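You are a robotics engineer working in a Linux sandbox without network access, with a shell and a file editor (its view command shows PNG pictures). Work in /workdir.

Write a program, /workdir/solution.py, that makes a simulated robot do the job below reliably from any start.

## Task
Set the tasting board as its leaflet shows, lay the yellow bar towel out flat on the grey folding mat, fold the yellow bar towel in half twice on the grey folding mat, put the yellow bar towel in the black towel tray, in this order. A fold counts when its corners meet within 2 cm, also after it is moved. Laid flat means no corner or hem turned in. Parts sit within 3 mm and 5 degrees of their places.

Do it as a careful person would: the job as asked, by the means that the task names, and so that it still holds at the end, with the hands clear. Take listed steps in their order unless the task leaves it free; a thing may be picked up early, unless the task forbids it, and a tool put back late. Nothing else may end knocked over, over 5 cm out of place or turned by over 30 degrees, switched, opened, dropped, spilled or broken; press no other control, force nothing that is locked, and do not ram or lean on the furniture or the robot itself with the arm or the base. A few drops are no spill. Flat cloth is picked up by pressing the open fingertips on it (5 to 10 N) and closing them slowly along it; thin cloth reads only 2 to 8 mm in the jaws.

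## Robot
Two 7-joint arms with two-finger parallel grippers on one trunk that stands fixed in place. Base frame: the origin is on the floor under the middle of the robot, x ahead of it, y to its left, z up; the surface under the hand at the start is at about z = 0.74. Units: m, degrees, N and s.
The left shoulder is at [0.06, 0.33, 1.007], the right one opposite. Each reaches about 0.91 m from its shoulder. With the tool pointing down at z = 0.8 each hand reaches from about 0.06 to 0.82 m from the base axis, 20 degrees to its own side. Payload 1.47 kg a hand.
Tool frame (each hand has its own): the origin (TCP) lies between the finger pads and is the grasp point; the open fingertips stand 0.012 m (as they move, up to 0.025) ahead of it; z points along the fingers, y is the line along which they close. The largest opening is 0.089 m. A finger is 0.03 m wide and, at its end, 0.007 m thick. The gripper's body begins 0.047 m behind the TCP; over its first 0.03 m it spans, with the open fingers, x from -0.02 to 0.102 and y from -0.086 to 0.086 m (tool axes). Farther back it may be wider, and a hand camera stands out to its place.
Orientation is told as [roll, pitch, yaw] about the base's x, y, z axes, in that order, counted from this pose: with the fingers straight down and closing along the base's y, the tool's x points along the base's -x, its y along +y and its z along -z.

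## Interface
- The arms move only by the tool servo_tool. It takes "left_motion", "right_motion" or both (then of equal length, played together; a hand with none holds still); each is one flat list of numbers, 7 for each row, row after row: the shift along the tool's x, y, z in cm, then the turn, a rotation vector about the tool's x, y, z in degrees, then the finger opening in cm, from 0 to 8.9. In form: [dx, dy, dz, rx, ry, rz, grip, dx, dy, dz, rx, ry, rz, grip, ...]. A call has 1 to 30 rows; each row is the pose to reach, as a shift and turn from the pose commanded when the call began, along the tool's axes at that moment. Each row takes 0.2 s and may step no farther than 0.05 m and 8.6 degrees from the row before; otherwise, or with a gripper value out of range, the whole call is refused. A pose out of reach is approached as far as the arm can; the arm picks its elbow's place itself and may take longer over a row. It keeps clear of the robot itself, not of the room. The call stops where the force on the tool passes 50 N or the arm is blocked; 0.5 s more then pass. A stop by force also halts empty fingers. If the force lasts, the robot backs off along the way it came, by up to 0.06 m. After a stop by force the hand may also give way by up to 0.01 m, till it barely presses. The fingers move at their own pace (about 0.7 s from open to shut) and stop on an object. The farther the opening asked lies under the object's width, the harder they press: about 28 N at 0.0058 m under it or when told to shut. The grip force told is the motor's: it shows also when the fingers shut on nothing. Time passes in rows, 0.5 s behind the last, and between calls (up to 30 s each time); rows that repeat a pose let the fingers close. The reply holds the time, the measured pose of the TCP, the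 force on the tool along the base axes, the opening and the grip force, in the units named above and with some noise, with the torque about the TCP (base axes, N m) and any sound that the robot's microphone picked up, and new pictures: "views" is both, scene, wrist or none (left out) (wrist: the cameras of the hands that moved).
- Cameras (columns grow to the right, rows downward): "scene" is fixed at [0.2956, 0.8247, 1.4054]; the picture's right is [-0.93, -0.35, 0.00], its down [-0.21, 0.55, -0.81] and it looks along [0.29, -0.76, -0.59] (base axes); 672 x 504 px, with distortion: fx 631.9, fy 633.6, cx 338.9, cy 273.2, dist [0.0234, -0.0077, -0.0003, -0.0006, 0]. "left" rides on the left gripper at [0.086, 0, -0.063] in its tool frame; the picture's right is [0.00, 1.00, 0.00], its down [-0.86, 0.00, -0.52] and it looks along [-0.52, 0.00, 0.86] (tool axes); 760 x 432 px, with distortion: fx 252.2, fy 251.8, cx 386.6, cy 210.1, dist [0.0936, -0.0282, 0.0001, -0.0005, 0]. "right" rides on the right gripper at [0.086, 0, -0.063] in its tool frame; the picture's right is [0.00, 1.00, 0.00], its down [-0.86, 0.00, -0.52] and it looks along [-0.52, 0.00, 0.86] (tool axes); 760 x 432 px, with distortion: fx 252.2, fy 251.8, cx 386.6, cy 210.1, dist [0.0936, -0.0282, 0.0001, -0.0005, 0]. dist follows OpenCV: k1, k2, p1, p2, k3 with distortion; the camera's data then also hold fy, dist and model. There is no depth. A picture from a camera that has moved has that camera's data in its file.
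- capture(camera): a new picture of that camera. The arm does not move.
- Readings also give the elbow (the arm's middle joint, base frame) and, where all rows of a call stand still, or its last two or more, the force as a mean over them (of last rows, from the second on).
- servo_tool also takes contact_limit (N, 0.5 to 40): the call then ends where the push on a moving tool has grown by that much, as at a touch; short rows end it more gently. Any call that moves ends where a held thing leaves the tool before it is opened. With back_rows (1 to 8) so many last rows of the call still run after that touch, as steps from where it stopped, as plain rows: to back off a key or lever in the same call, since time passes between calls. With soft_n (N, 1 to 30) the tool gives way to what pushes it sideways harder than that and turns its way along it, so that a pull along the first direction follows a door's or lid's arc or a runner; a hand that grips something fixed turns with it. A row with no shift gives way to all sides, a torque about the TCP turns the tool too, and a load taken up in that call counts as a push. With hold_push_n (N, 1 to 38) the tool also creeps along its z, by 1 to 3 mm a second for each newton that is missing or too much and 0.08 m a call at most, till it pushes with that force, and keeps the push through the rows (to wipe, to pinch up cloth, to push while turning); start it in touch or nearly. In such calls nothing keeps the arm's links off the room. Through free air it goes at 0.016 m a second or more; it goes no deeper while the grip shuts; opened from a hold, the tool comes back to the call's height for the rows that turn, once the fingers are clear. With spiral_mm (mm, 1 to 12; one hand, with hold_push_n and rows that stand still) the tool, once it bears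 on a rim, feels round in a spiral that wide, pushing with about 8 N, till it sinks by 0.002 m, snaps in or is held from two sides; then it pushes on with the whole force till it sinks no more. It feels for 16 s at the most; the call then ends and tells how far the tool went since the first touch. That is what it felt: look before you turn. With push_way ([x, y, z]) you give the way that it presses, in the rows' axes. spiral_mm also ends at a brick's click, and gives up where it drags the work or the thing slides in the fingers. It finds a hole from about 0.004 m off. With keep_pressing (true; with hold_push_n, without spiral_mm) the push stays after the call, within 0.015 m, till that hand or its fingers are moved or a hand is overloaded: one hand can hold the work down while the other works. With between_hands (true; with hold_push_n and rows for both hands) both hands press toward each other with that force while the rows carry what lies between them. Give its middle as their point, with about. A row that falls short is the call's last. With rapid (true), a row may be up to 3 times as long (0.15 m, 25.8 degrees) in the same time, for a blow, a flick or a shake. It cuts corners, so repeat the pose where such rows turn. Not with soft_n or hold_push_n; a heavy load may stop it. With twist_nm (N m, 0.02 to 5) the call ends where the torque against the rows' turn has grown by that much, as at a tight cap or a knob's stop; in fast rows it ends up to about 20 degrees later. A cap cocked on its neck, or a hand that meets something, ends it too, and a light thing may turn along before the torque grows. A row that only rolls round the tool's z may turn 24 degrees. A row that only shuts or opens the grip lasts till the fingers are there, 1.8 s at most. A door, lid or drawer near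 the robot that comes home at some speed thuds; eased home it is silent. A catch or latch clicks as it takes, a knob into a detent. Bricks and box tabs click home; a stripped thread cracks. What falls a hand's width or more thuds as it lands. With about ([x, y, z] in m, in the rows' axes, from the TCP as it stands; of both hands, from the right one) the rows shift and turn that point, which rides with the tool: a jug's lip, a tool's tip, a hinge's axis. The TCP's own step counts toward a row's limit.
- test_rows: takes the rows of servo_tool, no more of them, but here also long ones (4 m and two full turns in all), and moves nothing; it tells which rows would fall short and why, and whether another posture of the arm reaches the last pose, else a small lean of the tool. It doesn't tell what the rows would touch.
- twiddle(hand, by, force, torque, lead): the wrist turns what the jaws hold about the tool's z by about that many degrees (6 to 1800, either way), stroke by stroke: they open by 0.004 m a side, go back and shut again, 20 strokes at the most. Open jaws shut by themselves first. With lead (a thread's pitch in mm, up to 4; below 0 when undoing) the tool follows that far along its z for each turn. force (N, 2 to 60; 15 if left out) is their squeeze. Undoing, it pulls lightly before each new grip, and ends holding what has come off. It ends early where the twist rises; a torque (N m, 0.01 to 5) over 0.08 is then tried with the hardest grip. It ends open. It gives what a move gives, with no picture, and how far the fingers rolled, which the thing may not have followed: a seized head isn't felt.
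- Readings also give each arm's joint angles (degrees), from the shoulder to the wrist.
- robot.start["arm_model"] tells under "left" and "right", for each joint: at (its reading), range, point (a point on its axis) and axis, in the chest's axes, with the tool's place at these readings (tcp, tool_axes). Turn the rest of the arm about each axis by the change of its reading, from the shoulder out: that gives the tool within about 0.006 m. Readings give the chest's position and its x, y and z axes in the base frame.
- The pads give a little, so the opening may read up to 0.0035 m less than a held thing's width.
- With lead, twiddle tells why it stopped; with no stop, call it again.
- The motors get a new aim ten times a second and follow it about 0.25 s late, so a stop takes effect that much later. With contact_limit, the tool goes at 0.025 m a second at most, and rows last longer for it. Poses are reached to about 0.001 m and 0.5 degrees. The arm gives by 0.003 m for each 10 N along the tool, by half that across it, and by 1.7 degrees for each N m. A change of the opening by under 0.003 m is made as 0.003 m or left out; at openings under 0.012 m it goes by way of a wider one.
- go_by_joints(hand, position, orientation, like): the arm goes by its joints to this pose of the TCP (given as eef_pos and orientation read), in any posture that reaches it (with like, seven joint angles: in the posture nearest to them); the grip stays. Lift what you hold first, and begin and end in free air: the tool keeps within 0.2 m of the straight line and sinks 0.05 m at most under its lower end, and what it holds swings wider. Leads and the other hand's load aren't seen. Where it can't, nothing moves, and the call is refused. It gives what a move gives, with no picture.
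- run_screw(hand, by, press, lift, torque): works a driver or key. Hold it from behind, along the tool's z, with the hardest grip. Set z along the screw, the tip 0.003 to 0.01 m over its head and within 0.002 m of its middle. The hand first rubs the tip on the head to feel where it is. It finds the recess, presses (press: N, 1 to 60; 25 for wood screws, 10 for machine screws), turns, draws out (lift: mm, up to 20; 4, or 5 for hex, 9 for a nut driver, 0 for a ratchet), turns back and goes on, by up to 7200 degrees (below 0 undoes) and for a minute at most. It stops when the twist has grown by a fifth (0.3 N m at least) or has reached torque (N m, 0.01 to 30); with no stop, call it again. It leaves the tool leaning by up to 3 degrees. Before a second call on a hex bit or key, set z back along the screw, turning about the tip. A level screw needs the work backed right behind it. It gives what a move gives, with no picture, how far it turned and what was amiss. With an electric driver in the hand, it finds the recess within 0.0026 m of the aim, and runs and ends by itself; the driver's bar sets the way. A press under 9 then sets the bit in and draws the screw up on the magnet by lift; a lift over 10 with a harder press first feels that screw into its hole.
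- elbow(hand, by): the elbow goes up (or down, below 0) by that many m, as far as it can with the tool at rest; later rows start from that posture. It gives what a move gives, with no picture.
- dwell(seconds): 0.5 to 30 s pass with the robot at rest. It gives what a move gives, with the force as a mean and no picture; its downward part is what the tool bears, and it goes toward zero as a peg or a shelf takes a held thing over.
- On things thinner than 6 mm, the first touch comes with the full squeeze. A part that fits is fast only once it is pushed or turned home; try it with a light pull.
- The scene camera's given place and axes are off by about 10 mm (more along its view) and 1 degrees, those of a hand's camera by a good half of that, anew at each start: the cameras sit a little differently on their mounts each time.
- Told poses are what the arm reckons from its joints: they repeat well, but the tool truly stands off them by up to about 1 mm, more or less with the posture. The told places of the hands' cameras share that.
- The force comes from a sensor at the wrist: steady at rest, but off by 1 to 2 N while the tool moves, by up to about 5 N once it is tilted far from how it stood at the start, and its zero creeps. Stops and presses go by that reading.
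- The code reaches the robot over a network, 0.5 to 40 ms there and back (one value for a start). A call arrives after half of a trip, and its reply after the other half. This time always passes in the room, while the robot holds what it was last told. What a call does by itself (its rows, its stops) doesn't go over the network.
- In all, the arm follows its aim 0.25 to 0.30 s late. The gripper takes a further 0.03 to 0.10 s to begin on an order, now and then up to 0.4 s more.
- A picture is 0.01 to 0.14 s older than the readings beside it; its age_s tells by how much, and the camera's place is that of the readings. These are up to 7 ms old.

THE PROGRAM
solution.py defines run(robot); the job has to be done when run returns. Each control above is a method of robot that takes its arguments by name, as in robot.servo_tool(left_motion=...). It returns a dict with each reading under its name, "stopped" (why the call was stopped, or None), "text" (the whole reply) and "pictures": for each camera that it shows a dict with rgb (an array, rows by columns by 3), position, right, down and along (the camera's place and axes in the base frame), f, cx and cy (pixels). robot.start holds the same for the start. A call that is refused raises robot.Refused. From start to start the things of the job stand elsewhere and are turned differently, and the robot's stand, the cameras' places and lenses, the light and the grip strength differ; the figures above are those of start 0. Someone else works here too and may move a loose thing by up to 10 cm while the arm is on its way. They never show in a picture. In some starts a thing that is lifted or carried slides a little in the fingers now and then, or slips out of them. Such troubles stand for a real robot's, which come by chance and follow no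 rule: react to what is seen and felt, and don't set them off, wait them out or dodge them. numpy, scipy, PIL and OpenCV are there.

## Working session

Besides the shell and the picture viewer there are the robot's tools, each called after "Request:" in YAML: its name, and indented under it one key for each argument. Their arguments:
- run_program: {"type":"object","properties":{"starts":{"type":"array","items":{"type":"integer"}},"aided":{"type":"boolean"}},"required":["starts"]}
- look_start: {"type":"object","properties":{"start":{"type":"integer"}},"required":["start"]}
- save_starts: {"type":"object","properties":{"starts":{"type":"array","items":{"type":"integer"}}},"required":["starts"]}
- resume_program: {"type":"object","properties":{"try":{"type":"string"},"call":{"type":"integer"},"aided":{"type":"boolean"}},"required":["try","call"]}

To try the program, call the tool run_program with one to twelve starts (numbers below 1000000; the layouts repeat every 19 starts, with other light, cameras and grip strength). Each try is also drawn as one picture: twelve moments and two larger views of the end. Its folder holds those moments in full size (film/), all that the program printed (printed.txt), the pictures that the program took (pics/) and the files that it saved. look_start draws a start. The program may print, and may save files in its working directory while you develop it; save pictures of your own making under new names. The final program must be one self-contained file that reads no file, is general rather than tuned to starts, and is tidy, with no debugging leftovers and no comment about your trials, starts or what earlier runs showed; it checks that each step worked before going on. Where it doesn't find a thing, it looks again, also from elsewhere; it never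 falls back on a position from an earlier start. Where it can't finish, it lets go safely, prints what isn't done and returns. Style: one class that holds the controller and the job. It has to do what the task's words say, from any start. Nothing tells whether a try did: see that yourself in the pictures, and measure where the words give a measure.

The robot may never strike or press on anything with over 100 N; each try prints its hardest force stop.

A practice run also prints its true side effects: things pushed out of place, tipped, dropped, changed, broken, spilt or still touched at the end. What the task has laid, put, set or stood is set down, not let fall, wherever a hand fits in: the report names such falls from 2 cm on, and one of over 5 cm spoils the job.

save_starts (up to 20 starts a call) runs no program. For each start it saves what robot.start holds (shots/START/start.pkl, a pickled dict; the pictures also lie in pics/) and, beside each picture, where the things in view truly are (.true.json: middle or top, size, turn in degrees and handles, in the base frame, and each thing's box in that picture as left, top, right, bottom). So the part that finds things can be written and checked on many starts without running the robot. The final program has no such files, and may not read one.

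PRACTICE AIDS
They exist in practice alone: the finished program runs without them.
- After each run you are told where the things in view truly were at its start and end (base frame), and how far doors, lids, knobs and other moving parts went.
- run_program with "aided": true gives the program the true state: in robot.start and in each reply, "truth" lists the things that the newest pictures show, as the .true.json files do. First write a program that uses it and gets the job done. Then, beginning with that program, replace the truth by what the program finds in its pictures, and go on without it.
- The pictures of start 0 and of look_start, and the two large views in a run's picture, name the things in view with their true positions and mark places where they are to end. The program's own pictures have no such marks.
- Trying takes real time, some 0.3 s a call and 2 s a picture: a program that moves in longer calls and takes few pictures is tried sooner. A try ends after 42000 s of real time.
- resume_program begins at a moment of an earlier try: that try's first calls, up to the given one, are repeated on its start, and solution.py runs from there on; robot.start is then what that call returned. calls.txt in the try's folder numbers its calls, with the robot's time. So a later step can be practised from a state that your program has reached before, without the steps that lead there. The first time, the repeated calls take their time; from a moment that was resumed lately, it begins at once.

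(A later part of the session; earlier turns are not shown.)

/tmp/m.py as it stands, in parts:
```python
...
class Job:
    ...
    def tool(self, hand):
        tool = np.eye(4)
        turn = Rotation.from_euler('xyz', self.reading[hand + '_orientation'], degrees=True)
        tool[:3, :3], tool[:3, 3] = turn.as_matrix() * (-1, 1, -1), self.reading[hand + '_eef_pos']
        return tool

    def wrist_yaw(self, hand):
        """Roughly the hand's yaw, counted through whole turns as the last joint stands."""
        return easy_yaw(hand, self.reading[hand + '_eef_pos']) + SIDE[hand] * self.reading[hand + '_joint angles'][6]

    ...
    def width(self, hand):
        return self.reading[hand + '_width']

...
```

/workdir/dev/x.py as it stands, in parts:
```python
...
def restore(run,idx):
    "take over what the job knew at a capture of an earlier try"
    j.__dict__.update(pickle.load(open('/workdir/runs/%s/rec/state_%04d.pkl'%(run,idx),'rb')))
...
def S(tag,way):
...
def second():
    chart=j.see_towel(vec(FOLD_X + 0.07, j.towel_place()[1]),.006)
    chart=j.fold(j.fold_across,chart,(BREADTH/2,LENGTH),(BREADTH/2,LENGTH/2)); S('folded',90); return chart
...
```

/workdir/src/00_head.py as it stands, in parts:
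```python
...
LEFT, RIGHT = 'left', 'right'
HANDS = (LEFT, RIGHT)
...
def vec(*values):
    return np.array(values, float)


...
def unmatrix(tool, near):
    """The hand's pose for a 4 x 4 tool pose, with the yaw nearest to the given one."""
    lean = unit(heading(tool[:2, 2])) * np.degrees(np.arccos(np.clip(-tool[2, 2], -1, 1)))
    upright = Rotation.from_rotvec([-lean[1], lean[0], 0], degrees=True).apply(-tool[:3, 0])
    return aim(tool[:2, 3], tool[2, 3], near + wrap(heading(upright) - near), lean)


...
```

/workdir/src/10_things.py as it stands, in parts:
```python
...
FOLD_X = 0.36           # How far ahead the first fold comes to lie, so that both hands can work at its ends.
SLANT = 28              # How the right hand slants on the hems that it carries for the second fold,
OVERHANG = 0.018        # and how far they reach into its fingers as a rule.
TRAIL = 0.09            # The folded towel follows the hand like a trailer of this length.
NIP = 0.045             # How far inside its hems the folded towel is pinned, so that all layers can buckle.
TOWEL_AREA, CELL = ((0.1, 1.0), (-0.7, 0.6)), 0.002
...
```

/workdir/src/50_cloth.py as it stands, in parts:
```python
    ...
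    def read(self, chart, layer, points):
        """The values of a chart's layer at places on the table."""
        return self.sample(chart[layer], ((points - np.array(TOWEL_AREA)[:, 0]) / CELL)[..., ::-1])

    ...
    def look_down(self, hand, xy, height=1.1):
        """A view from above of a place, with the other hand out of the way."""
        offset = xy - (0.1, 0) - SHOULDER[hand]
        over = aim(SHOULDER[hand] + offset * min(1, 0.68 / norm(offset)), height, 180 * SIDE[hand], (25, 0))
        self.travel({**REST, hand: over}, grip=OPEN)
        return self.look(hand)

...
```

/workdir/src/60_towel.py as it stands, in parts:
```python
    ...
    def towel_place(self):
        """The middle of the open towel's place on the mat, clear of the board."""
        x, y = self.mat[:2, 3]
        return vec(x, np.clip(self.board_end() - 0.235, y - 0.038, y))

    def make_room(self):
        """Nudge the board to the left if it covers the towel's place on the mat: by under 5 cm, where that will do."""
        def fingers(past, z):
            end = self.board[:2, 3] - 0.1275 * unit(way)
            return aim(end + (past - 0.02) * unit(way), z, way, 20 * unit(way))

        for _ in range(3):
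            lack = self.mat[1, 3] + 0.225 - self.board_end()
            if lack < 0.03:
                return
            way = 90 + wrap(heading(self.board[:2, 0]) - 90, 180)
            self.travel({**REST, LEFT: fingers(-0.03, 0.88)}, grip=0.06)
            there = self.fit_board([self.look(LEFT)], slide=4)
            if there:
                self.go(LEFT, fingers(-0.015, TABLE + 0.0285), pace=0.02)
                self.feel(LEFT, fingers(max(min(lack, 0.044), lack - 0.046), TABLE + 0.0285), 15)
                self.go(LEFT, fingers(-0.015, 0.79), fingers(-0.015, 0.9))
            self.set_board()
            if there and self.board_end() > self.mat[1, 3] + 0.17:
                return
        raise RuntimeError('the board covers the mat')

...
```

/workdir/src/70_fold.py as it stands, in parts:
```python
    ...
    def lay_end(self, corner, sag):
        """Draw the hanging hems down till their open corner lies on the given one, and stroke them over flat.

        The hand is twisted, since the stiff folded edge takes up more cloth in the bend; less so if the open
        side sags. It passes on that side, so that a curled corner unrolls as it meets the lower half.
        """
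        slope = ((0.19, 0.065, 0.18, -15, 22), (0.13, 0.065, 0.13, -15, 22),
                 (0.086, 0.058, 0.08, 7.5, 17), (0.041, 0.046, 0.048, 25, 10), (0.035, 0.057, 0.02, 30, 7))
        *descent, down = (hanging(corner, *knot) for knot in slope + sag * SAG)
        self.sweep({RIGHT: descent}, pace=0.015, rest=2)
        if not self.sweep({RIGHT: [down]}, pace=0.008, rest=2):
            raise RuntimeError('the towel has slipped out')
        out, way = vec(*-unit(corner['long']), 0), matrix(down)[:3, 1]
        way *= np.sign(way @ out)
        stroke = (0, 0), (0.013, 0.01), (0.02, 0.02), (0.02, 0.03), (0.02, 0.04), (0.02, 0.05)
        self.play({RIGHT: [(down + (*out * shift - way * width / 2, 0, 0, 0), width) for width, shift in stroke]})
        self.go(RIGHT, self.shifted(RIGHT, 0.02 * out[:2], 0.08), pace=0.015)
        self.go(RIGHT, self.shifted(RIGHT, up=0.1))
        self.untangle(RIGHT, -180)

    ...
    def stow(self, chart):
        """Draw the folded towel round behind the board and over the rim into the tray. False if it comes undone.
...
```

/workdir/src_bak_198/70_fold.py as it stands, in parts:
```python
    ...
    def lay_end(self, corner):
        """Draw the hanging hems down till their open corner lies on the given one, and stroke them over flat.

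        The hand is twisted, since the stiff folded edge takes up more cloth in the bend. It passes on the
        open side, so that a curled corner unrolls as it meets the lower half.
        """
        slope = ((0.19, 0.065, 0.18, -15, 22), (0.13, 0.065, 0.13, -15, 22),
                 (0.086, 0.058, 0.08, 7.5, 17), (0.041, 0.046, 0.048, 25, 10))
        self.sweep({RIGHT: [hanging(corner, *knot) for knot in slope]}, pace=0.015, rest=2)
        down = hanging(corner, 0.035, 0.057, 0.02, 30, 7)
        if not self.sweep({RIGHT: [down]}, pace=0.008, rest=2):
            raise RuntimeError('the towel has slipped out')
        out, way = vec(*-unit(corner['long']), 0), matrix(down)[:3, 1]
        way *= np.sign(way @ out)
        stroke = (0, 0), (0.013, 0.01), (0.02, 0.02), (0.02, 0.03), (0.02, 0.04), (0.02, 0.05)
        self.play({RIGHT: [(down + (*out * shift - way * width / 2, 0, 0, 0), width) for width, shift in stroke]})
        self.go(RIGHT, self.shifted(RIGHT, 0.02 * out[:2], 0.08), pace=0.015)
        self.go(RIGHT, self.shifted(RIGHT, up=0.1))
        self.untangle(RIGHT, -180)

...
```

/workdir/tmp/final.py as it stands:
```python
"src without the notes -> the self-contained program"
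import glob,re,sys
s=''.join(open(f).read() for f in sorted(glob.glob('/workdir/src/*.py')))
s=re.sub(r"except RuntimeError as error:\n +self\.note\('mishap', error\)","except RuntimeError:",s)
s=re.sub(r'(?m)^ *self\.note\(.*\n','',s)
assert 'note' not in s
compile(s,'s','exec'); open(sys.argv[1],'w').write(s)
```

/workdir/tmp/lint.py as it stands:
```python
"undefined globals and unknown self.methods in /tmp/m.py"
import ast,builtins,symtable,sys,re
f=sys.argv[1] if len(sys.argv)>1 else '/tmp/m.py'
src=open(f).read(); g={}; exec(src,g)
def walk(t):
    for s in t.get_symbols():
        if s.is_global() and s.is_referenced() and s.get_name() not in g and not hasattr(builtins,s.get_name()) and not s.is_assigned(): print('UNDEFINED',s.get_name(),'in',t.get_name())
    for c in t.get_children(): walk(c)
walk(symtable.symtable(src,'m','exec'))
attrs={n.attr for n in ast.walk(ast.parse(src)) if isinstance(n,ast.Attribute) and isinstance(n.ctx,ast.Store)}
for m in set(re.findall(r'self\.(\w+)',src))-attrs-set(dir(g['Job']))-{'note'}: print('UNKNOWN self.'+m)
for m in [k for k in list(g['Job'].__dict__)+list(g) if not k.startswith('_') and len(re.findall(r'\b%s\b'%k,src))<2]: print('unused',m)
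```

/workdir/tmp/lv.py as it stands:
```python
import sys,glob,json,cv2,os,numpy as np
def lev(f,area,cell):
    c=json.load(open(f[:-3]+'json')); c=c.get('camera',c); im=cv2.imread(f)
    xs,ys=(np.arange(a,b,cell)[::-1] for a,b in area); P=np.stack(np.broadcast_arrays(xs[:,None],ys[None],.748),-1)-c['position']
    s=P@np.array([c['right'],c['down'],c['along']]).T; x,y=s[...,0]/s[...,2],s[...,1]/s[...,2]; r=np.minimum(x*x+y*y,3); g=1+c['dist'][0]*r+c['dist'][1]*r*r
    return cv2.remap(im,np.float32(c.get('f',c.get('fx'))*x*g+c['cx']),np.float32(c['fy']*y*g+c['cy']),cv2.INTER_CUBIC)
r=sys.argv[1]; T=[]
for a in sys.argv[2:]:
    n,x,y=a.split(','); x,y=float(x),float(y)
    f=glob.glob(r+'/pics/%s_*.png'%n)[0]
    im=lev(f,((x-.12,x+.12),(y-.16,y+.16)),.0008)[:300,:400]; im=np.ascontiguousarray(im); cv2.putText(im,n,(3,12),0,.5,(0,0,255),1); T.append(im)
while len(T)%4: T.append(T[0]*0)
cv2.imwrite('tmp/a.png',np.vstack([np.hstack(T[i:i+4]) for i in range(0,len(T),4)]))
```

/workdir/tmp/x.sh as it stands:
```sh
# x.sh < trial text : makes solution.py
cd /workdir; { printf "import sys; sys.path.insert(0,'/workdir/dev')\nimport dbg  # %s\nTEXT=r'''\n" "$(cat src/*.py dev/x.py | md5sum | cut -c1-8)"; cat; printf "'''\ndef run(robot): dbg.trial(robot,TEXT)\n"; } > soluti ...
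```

View /workdir/tmp/a.png

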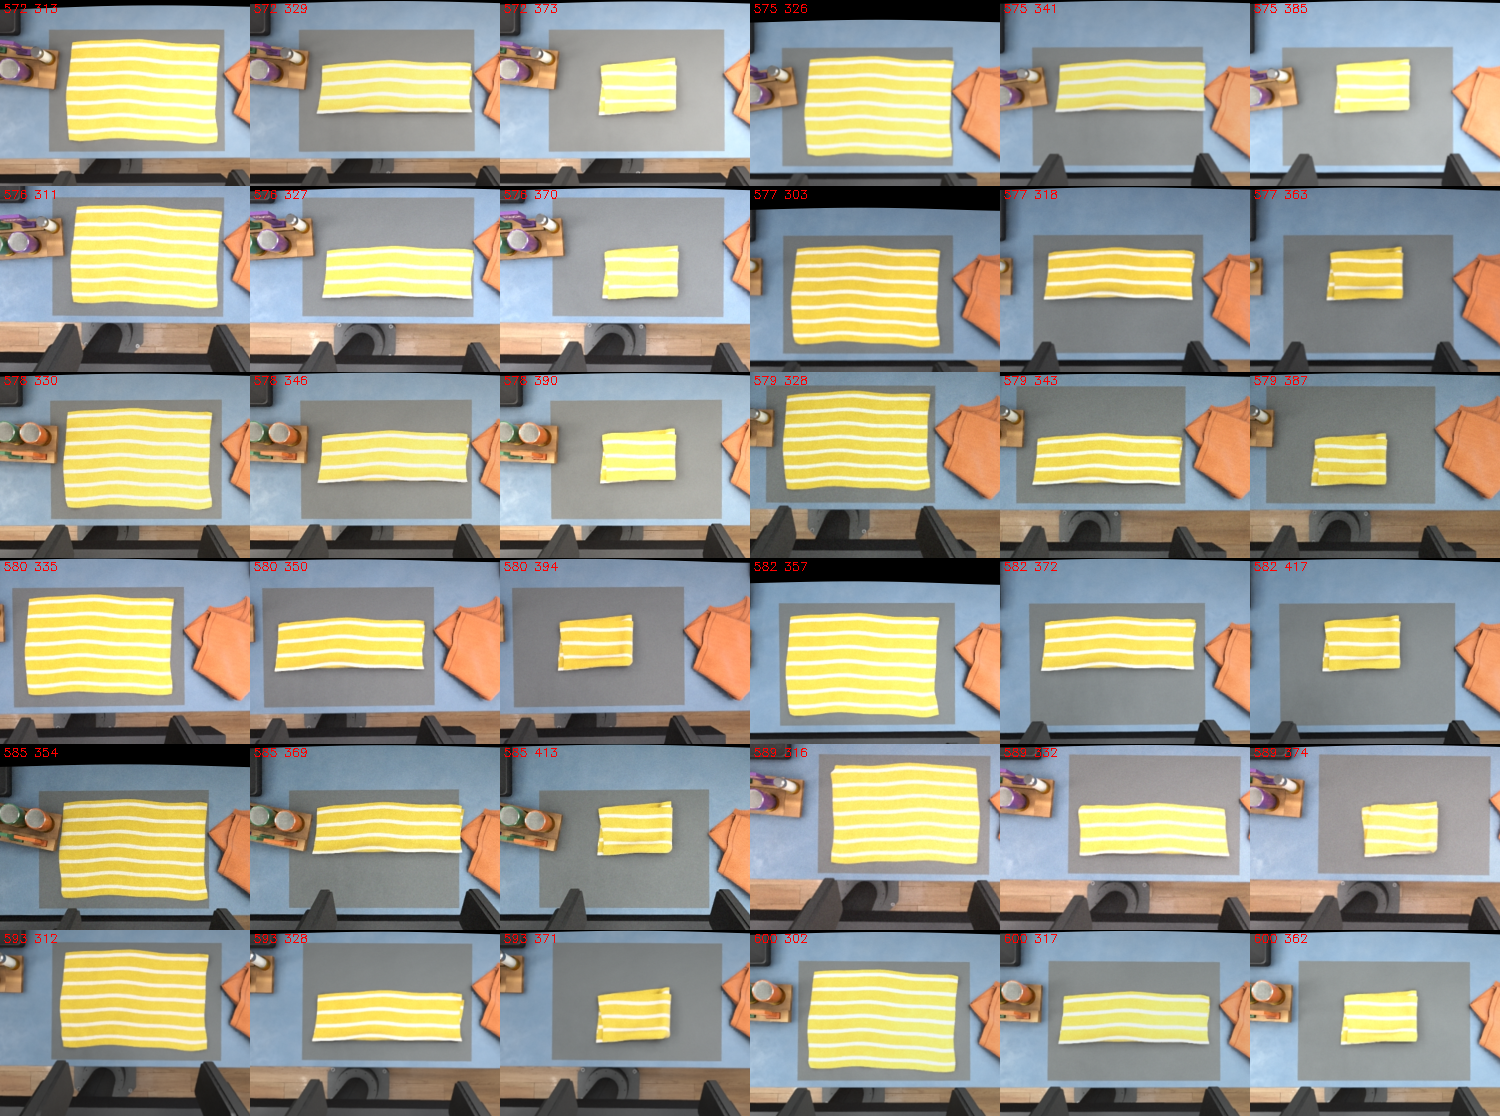

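```bash
cd /workdir && cat dev/x.py | head -120; ls runs | tail -8; ls runs/198_start585; cat runs/201*/printed.txt
```

```text
# helpers for aided experiments
KNOWN={}
def T(tag='',cam='scene'):
    out=j.robot.r.capture(camera=cam); j.robot.save('capture',{'camera':cam},out)
    for t in out['truth']: KNOWN[t['name']]=t
    t=KNOWN['yellow bar towel']; c=np.array(t['own_corners'])
    d=[norm(c[a]-c[b]) for a,b in ((0,1),(3,2),(0,3),(1,2),(0,2),(1,3))]
    log('#%d %s'%(j.robot.n-1,tag),str(np.round(c*1000).astype(int).tolist()).replace(' ',''),'top',int(t['top_z']*1000),'open',t['lies_open'],'d',*[int(x*1000) for x in d],'w %.1f %.1f'%(j.width(LEFT)*1000,j.width(RIGHT)*1000))
    return c
import glob,os
def pick(first,options):
    "the option for this run, by the number of run folders"
    n=max(int(os.path.basename(d)[:3]) for d in glob.glob('/workdir/runs/[0-9]*'))
    if not os.path.basename(os.getcwd()).startswith('%03d'%n): n+=1
    P=options[(n-first)%len(options)]; log('P',n,P); return P
import pickle
def restore(run,idx):
    "take over what the job knew at a capture of an earlier try"
    j.__dict__.update(pickle.load(open('/workdir/runs/%s/rec/state_%04d.pkl'%(run,idx),'rb')))
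START=int(os.getcwd().split('start')[-1]) if 'start' in os.getcwd() else 0
def quick():
    "to the flat towel, without setting the board"
    j.travel({RIGHT: REST[RIGHT]}); j.survey([]); Job.set_board=lambda s:s.survey([]); j.make_room(); j.find_tray(); j.calibrate_right()

def S(tag,way):
    "top half's offset from the bottom half, along and to the left of a heading; and within halves"
    out=j.robot.r.capture(camera='scene'); j.robot.save('capture',{'camera':'scene'},out)
    for t in out['truth']: KNOWN[t['name']]=t
    c=np.array(KNOWN['yellow bar towel']['own_corners']); m=c.mean(0); R=np.c_[unit(way),unit(way+90)]
    r=(c-m)[:,:2]@R*1000
    tr=KNOWN.get('black towel tray',{}).get('centre',[0,0])
    log('#%d S %s'%(j.robot.n-1,tag),np.round(m*1000).astype(int),'al',np.round(r[:,0]).astype(int),'lat',np.round(r[:,1]).astype(int),'z',np.round((c[:,2]-TABLE)*1000).astype(int),'max',int(norm(c[:,None]-c,axis=2).max()*1000),'w %.1f %.1f'%(j.width(LEFT)*1000,j.width(RIGHT)*1000),'F',np.round(j.reading['left_force'],1),'tray',tr[:2])
    return r
def Z(tag):
    out=j.robot.r.capture(camera='scene'); j.robot.save('capture',{'camera':'scene'},out)
    c=np.array([t for t in out['truth'] if 'own_corners' in t and 'towel' in t['name']][0]['own_corners'])
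    log('#%d Z %s'%(j.robot.n-1,tag),str(np.round((c-(0,0,TABLE))*1000).astype(int).tolist()).replace(' ',''),'d',*[int(norm(c[a]-c[b])*1000) for a,b in ((0,1),(3,2),(0,3),(1,2),(0,2),(1,3))])
    return c
def logged_tow():
    tow=Job.tow
    def towing(s,way,knots):
        plain=Job.sweep
        def sweep(s,ways,**kw):
            (hand,poses),=ways.items()
            for k in range(0,len(poses),20):
                ok=plain(s,{hand:poses[k:k+20]},**{**kw,'rest':1}); S('tow',90)
            return ok
        Job.sweep=sweep
        try: return tow(s,way,knots)
        finally: Job.sweep=plain
    Job.tow=towing
def hemof(chart):
    middle,size,turn=cv2.minAreaRect(chart['rim'].astype(np.float32)); way=90+wrap(turn+90*(size[1]>size[0])-90,180)
    return middle+max(size)/2*unit(way),way
def second():
    chart=j.see_towel(vec(FOLD_X + 0.07, j.towel_place()[1]),.006)
    chart=j.fold(j.fold_across,chart,(BREADTH/2,LENGTH),(BREADTH/2,LENGTH/2)); S('folded',90); return chart
def filmed(hand=LEFT):
    "a wrist picture after each call"
    plain=Job.play
    def play(s,steps,**kw):
        ok=plain(s,steps,**kw); keep=s.reading; s.look(hand); s.reading=keep; log('   w %.1f F'%(s.width(LEFT)*1000),np.round(s.reading['left_force'],1),'tq',np.round(s.reading['left_ft_torque'],2)); return ok
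    Job.play=play
    return lambda: setattr(Job,'play',plain)
def cycle(nip=.06,off=0,roll2=19.5,rise=.007,height=.02,lean0=-5,drag=.015,force=10,thin=0,pull=.03):
    self=j; hem,way=hemof(j.chart(j.look_down(LEFT,vec(FOLD_X + 0.07, j.towel_place()[1]+.03),1.0),.01))
    def fingers(width, up, roll=None):
        width = max(width, 0.005)
        thick = np.interp(width, (0.005, 0.013, 0.03), (0.004, 0.0045, 0.0038))-thin
        if roll: thick=(width+.007)*unit(roll)[1]
        roll = np.degrees(np.arcsin(thick / (width + 0.007)))
        ahead, down = width / 2 * unit(roll)
        point = vec(*hem + (ahead - nip) * unit(way)+off*unit(way-90), TABLE + thick + up - down)
        return tipped(point, way + 90, stretching(LEFT, hem) - roll * unit(way), width)
    span = nip + 0.01
    self.travel({LEFT: fingers(span, 0.08)}, grip=span)
    hem = self.edge(self.see_close(LEFT, 0.008), hem, way + 180)
    self.go(LEFT, fingers(span, 0.025))
    self.feel(LEFT, fingers(span, -0.02), 2)
    up = self.told[LEFT][2] - fingers(span, 0)[2]
    self.play({LEFT: [(fingers(width, up), width) for width in (span, span, *np.linspace(span, .013, 10),.013)]}, hold_push_n=force)
    if roll2>20: self.go(LEFT,fingers(.013,rise,roll2),rest=1)
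    self.play({LEFT: [(fingers(width, rise,roll2), width) for width in (.013, .013, 0, 0, 0)]}); w=j.width(LEFT)
    tool = matrix(self.told[LEFT]); rear = (tool[:3, 3] + tool[:3, 2] * tip_length(0))[:2]+pull*unit(way)
    self.go(LEFT, tipped(vec(*rear,TABLE+.03),way+90,-16*unit(way)), pace=0.008, rest=1)
    def f(width, up, back=0):
        lean = np.interp(width, (0.013, 0.05), (lean0, 20))
        point = vec(*rear + (width / 2 - back) * unit(way), TABLE + up + width / 2 * unit(lean)[1])
        return tipped(point, self.told[LEFT][3], stretching(LEFT, rear) + lean * unit(way), width)
    self.go(LEFT, f(0, height), pace=0.01)
    self.play({LEFT: [(f(width, height), width) for width in (0, *np.linspace(0.013, 0.05, 7), 0.05)]})
    self.feel(LEFT, f(0.05, -.005), 2)
    up = self.told[LEFT][2] - f(0.05, 0)[2]
    self.play(self.steps({LEFT: [f(0.05, up, drag)]}, pace=0.004), hold_push_n=3)
    self.go(LEFT, self.shifted(LEFT, up=0.08), pace=0.02); S('w%.1f'%(w*1000),90)
FOLDED={466:307,473:305,463:290,465:324,462:294,457:322,461:326,464:329,469:304,451:302}
def stow_test(film=True):
    restore('148_start%d'%START,FOLDED[START])
    chart=j.see_towel(vec(FOLD_X + 0.07, j.towel_place()[1]),.01); hem,way=hemof(chart); S('before',90)
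    stop=filmed() if film else lambda:0
    j.take_hems(hem,way); S('nip',90)
    way=j.tow(way,j.course(hem-NIP*unit(way))); S('towed',90); j.set_hems(way); stop(); S('end',90); j.look(LEFT)
def side(tip):
    j.travel({LEFT:aim(tip+(-.04,.04),.81,270,(0,-30))},clear=.86,grip=OPEN); j.look(LEFT)
def pat(tip,inward,depth=.012,force=5,secs=0,to=None):
    yaw=easy_yaw(LEFT,tip)+wrap(inward+90-easy_yaw(LEFT,tip),180)
    def f(d,up): xy=tip+d*unit(inward); return tipped(vec(*xy,TABLE+.004+up),yaw,stretching(LEFT,xy),0)
    j.travel({LEFT:f(depth,.06)},grip=0,clear=.86); j.go(LEFT,f(depth,.03),pace=.02); j.feel(LEFT,f(depth,-.01),2); up=j.told[LEFT][2]-f(depth,0)[2]
    if secs: j.play({LEFT:[(j.told[LEFT],0)]*int(secs*5)},hold_push_n=force)
    if to is not None: j.play(j.steps({LEFT:[f(to,up+.002)]},pace=.005))
    j.go(LEFT,j.shifted(LEFT,up=.07),pace=.02); S('pat %s %s %s up %.1f'%(depth,force,to,up*1000),90)
def creep(along,across,shift,secs,force):
    chart=j.see_towel(j.tray[:2,3],.012); c=j.quad(chart)[1]; p=beside(c,along,across,0)[:2]
    def f(d,up): xy=p+d*unit(c['long']); return tipped(vec(*xy,TABLE+.004+up),180,stretching(LEFT,xy),0)
    j.travel({LEFT:f(0,.06)},grip=0,clear=.86); j.go(LEFT,f(0,.03),pace=.02); j.feel(LEFT,f(0,-.01),2); up=j.told[LEFT][2]-f(0,0)[2]; S('touch',90)
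    for a,b in ((0,.5),(.5,1)):
        j.play({LEFT:[(f(d*shift,up),0) for d in np.linspace(a,b,int(secs*2.5)+1)[1:]]},hold_push_n=force); S('crept',90)
    j.go(LEFT,j.shifted(LEFT,up=.07),pace=.02); S('creep %s up %.1f'%((along,across,shift,secs,force),up*1000),90)
def D(tag):
    out=j.robot.r.capture(camera='scene'); j.robot.save('capture',{'camera':'scene'},out)
198_start582
198_start585
198_start589
198_start593
198_start600
199_start589
200_start589
201_start589
calls.txt
film
film.png
pics
printed.txt
solution.py
```

```bash
cd /workdir && ls runs/201*/ runs/201*/pics; cat runs/201*/solution.py; cat runs/201*/log.txt 2>/dev/null | tail -20; grep -n "def hanging" -A14 src/*.py | cut -d- -f3-; grep -n "def misfit" -A16 src/*.py | cut -d- -f3-; grep -h "overhang" runs/1[5-9]*/log.txt 2>/dev/null | awk '{print $(NF-1),$NF}' | tr '\n' ';'
```

```text
runs/201_start589/:
calls.txt
film
film.png
log.txt
main.py
pics
printed.txt
rec
solution.py

runs/201_start589/pics:
335_right.json
335_right.png
337_left.json
337_left.png
356_left.json
356_left.png
358_left.json
358_left.png
377_right.json
377_right.png
378_scene.json
378_scene.png
380_left.json
380_left.png
import sys; sys.path.insert(0,'/workdir/dev')
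import dbg  # 99f19b4f
TEXT=r'''
SAG=vec(*pick(200,[(-.012,0,0,0,0),(-.012,0,0,0,10)]))
restore('199_start589',20); j.told={h:unmatrix(j.tool(h),j.wrist_yaw(h)) for h in HANDS}; j.grip={h:j.width(h) for h in HANDS}
chart=second(); j.look_down(LEFT,vec(FOLD_X + 0.07, j.towel_place()[1]+.03),.93)
'''
def run(robot): dbg.trial(robot,TEXT)
P 201 (-0.012, 0, 0, 0, 10)
#2 look right [[483,-35,741],[489,-38,741],[487,-446,746],[485,-448,746]] top 758 open 0.53 d 6 2 413 408 411 410
#4 look left [[483,-35,741],[489,-38,741],[487,-446,746],[485,-448,746]] top 758 open 0.53 d 6 2 413 408 411 410
  t528 lifter -0.42 2.0
  t552 clasp 2.8
#21 look left [[480,-129,741],[486,-133,741],[479,-428,945],[453,-458,916]] top 950 open 0.38 d 7 49 373 358 361 370
  t572 goal [ 485.929 -132.351] -173.667
#23 look left [[480,-129,741],[486,-133,741],[479,-427,945],[453,-458,916]] top 950 open 0.38 d 7 49 373 357 361 370
  t576 overhang [19.  18.5]
#41 look right [[480,-128,741],[488,-131,741],[483,-138,746],[491,-148,753]] top 774 open 0.27 d 8 14 25 9 11 21
  t626 FOLD [-3.832 -5.295  2.454 -4.66   9.765]
#42 S folded [ 486 -136  745] al [  8   5  -2 -12] lat [ 6 -2  3 -5] z [ 1  1  6 13] max 25 w 88.8 88.8 F [ 0.6  0.1 -0.2] tray [0, 0]
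#44 look left [[480,-128,741],[488,-131,741],[483,-138,746],[491,-148,753]] top 774 open 0.27 d 8 14 25 9 11 21
src/00_head.py:147:def hanging(corner, along, across, up, swing, twist=0):
    """The right hand's pose that holds the hems beside an open corner, swung toward the cloth and twisted clockwise."""
    cos, sin = unit(swing)
    short = corner['short'] - twist
    square = short + 90 * np.sign(wrap(corner['long'] - short))
    return clasping(beside(corner, along, across, up), vec(*sin * unit(square), -cos), vec(*unit(short), 0), SLANT)


def stretching(hand, xy):
    """The lean that lets a hand reach a place on the table."""
    out = vec(*xy[:2]) - SHOULDER[hand]
    return unit(heading(out)) * np.interp(norm(out), (0.68, REACH, 0.785, 0.83, 0.865), (0, 3, 20, 32, 44))


def opposite(corner):
src/30_see.py:130:        def misfit(x):
            return np.concatenate([((self.project(view, carry(moved(x), points), x[6:]) - found) * normal).sum(1)
                                   for view, points, found, normal, _ in matches])

        camera = views[0]['camera']
        frees = [view['free'] & ~self.shadow(view, hiders) for view in views]
        scale = np.r_[slack, np.full(6, 0.01 * calibrate)]
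        loose = np.flatnonzero(scale)
        x = np.r_[np.zeros(6), self.mount[camera]]
        for stage, reach in enumerate(reaches):
            matches = []
            for view, free in zip(views, frees):
                edges = self.outline(view, shape, moved(x))
                *found, shown = self.match(view, carry(moved(x), edges), free, reach, slide * (stage == 0))
                matches.append((view, edges[shown].mean(1), *found))
            weight = np.concatenate([m[-1] for m in matches])
            if weight.sum() < 8:

src/50_cloth.py:135:    def misfit(self, chart, breadth, length):
        """How far the outline's sides and area are from those of a rectangle that lies across the robot's front."""
        tips = np.array([corner['tip'] for corner in self.quad(chart)])
        sides = norm(tips - np.roll(tips, -1, 0), axis=1)
        bulge = (chart['area'] - cv2.contourArea(tips.astype(np.float32))) / length
        return np.r_[sides - (breadth, length, breadth, length), bulge]

    def see_close(self, hand, height=0.003):
        """Chart what the hand's camera shows of the towel."""
        chart = self.chart(self.look(hand), height)
        if chart is None:
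            raise RuntimeError('the towel is not where it was')
        return chart

    def look_down(self, hand, xy, height=1.1):
        """A view from above of a place, with the other hand out of the way."""
        offset = xy - (0.1, 0) - SHOULDER[hand]
[18.5 33.5];20. ];[15.5 27.5];[18. 28.5];20. ];[18. 34.];4. 21.];[19. 35.];[17. 31.5];[17. 28.];6. 18.];[18. 34.];7.5 25.5];27. ];8. 20.];9. 26.5];8. 21.5];8. 23.];[11. 22.5];9.5 23.5];[11. 24.];[13.5 27.5];19. ];[10. 26.5];[19. 16.];
```

```bash
cd /workdir && python - <<'E'
import re
p='src/10_things.py'; s=open(p).read()
s=s.replace("""OVERHANG = 0.018        # and how far they reach into its fingers as a rule.
""","""OVERHANG = 0.018        # and how far they reach into its fingers as a rule.
SAG = vec(-0.019, 0.008, 0, 0, 5)   # How that hand's way down changes if the open side of the hems sags.
""")
open(p,'w').write(s)
p='src/70_fold.py'; s=open(p).read()
s=s.replace("""        The hand is twisted, since the stiff folded edge takes up more cloth in the bend; less so if the open
        side sags. It passes on that side, so that a curled corner unrolls as it meets the lower half.
""","""        The hand is twisted, since the stiff folded edge takes up more cloth in the bend. It passes on the
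        open side, so that a curled corner unrolls as it meets the lower half.
""")
open(p,'w').write(s)
p='src/60_towel.py'; s=open(p).read()
s=s.replace("max(min(lack, 0.044), lack - 0.046)","max(min(lack, 0.042), lack - 0.048)")
open(p,'w').write(s)
E
sh tmp/x.sh <<'E'
restore('199_start589',20); j.told={h:unmatrix(j.tool(h),j.wrist_yaw(h)) for h in HANDS}; j.grip={h:j.width(h) for h in HANDS}
chart=second(); j.look_down(LEFT,vec(FOLD_X + 0.07, j.towel_place()[1]+.03),.93)
if chart:
    log('stow',j.stow(chart)); S('end',90)
E
```

```text
(no output)
```

Request:
resume_program:
  try: "198_start589"
  call: 287
  aided: true

```text
start 589: the program ran to its end; ended at 705 s after 78 calls; force stops 0; side effects: none; picture: runs/202_start589/film.png
truly, at the start (base frame, m): tasting board middle [0.52, 0.165, 0.752], turned -94.0 degrees; orange tasting cup middle [0.397, 0.114, 0.766], turned 87.0 degrees; orange name sign middle [0.336, 0.132, 0.78], turned -95.0 degrees; green tasting cup middle [0.402, 0.278, 0.766], turned 32.0 degrees; green name sign middle [0.297, 0.345, 0.78], turned 101.0 degrees; purple tasting cup middle [0.405, 0.195, 0.766], turned 90.0 degrees; purple name sign middle [0.54, 0.342, 0.78], turned 102.0 degrees; cocoa shaker middle [0.329, 0.018, 0.769], turned 163.0 degrees; yellow bar towel middle [0.714, -0.174, 0.745], its own corners [[0.669, 0.013, 0.741], [0.736, -0.127, 0.743], [0.731, -0.258, 0.744], [0.666, -0.054, 0.742]], 44% lying open; grey folding mat top [0.47, -0.25, 0.74], turned 90.0 degrees; black towel tray inside top [0.72, 0.205, 0.744], turned 90.0 degrees; black towel tray middle [0.72, 0.205, 0.752], turned -90.0 degrees
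truly, at the end (base frame, m): tasting board middle [0.52, 0.165, 0.752], turned -94.0 degrees; orange tasting cup middle [0.509, 0.254, 0.778], turned 43.0 degrees; orange name sign middle [0.563, 0.25, 0.789], turned -94.0 degrees; green tasting cup middle [0.503, 0.188, 0.778], turned -22.0 degrees; green name sign middle [0.558, 0.184, 0.789], turned 86.0 degrees; purple tasting cup middle [0.498, 0.122, 0.778], turned 16.0 degrees; purple name sign middle [0.553, 0.118, 0.789], turned 86.0 degrees; cocoa shaker middle [0.539, 0.057, 0.781], turned 119.0 degrees; yellow bar towel middle [0.721, 0.205, 0.749], its own corners [[0.779, 0.306, 0.745], [0.784, 0.305, 0.745], [0.775, 0.309, 0.751], [0.779, 0.299, 0.763]], 26% lying open; grey folding mat top [0.47, -0.25, 0.74], turned 90.0 degrees; black towel tray inside top [0.72, 0.205, 0.744], turned 90.0 degrees; black towel tray middle [0.72, 0.205, 0.752], turned -90.0 degrees; orange t-shirt middle [0.46, -0.655, 0.749], its own corners (two of the hem, then the upper outer ends) [[0.488, -0.639, 0.748], [0.566, -0.561, 0.755], [0.54, -0.879, 0.741], [0.561, -0.588, 0.748]], the middle of its top edge [0.584, -0.624, 0.742], 46% lying open
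```

```bash
cd /workdir && cp tmp/final_v4.py solution.py; cat runs/202*/log.txt; ls runs/202*/pics
```

```text
#2 look right [[483,-35,741],[489,-38,741],[487,-446,746],[485,-448,746]] top 758 open 0.53 d 6 2 413 408 411 410
#4 look left [[483,-35,741],[489,-38,741],[487,-446,746],[485,-448,746]] top 758 open 0.53 d 6 2 413 408 411 410
  t528 lifter -0.42 2.0
  t552 clasp 2.8
#21 look left [[481,-128,741],[486,-131,741],[474,-440,938],[454,-459,912]] top 948 open 0.38 d 5 37 373 366 369 371
  t572 goal [ 487.751 -132.256] -174.923
#23 look left [[481,-128,741],[486,-131,741],[474,-440,938],[454,-459,912]] top 948 open 0.38 d 5 37 373 366 369 371
  t576 overhang [18.5 16.5]
#40 look right [[481,-128,741],[488,-129,741],[476,-130,747],[483,-140,756]] top 773 open 0.27 d 7 15 19 13 8 19
  t624 FOLD [  2.76  -11.457   2.515   2.025   4.616]
#41 S folded [ 482 -132  746] al [ 4  3  2 -8] lat [ 1 -6  6 -1] z [ 1  1  7 16] max 19 w 88.8 88.8 F [ 0.9  0.2 -0.2] tray [0, 0]
#43 look left [[481,-128,741],[488,-129,741],[476,-130,747],[483,-140,756]] top 773 open 0.27 d 7 15 19 13 8 19
  t629 in tray size [142.302 218.781] 284.04
#46 look left [[481,-128,741],[488,-129,741],[476,-130,747],[483,-140,756]] top 773 open 0.27 d 7 15 19 13 8 19
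#48 look left [[481,-128,741],[488,-129,741],[476,-130,747],[483,-140,756]] top 773 open 0.27 d 7 15 19 13 8 19
  t650 nip 8.0
  t652 nip 7.6
  t654 hems [ 417.018 -131.581] 94.185 11.0 7.6
  t669 towed 89.591 6.9
#63 look left [[789,351,741],[792,355,742],[784,370,742],[789,377,763]] top 776 open 0.25 d 5 22 34 17 19 30
  t679 in tray size [150.879 215.714] 276.48
#66 look left [[789,351,741],[792,355,742],[784,370,742],[789,377,763]] top 776 open 0.25 d 5 22 34 17 19 30
#74 look left [[779,306,745],[784,305,745],[775,309,751],[779,299,763]] top 774 open 0.26 d 5 16 19 11 7 19
  t701 in tray size [146.258 219.681] 298.68
#77 look left [[779,306,745],[784,305,745],[775,309,751],[779,299,763]] top 774 open 0.26 d 5 16 19 11 7 19
stow True
#78 S end [779 305 751] al [ 1  0  4 -6] lat [ 0 -5  4  0] z [ 5  5 11 23] max 19 w 88.8 88.8 F [ 0.9  0.5 -0.2] tray [0.72, 0.205]
335_right.json
335_right.png
337_left.json
337_left.png
356_left.json
356_left.png
358_left.json
358_left.png
376_right.json
376_right.png
377_scene.json
377_scene.png
379_left.json
379_left.png
382_left.json
382_left.png
384_left.json
384_left.png
400_left.json
400_left.png
403_left.json
403_left.png
412_left.json
412_left.png
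415_left.json
415_left.png
416_scene.json
416_scene.png
```

```bash
cd /workdir && python tmp/lv.py runs/202_start589 379,0.42,-0.23 415,0.72,0.205; python tmp/final.py solution.py; python tmp/lint.py solution.py; awk 'length>120' solution.py; cp solution.py tmp/final_v5.py; rm -rf src_bak_203; cp -r src src_bak_203; diff tmp/final_v4.py tmp/final_v5.py
```

```text
270a271
> SAG = vec(-0.019, 0.008, 0, 0, 5)   # How that hand's way down changes if the open side of the hems sags.
1337c1338
<                 self.feel(LEFT, fingers(max(min(lack, 0.044), lack - 0.046), TABLE + 0.0285), 15)
---
>                 self.feel(LEFT, fingers(max(min(lack, 0.042), lack - 0.048), TABLE + 0.0285), 15)
1697c1698,1701
<         """How far the hanging hems reach into the right hand's fingers, as the left hand sees it from the side."""
---
>         """How far the hanging hems reach into the right hand's fingers, as the left hand sees it from the side.
> 
>         Also returns their sag: from 0 if the open side stands well above the folded one, to 1 if it hangs below it.
>         """
1708c1712
<         return np.mean(hems) if min(hems) > -0.008 else OVERHANG
---
>         return (np.mean(hems), ramp(hems[1] - hems[0], 0.008, -0.002)) if min(hems) > -0.008 else (OVERHANG, 0)
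1710c1714
<     def lay_end(self, corner):
---
>     def lay_end(self, corner, sag):
1717,1719c1721,1723
<                  (0.086, 0.058, 0.08, 7.5, 17), (0.041, 0.046, 0.048, 25, 10))
<         self.sweep({RIGHT: [hanging(corner, *knot) for knot in slope]}, pace=0.015, rest=2)
<         down = hanging(corner, 0.035, 0.057, 0.02, 30, 7)
---
>                  (0.086, 0.058, 0.08, 7.5, 17), (0.041, 0.046, 0.048, 25, 10), (0.035, 0.057, 0.02, 30, 7))
>         *descent, down = (hanging(corner, *knot) for knot in slope + sag * SAG)
>         self.sweep({RIGHT: descent}, pace=0.015, rest=2)
1754c1758,1759
<         back = 0.002 + 0.8 * (self.overhang() - OVERHANG)
---
>         overhang, sag = self.overhang()
>         back = 0.002 + 0.8 * (overhang - OVERHANG)
1757c1762
<         self.lay_end(goal)
---
>         self.lay_end(goal, sag)
```

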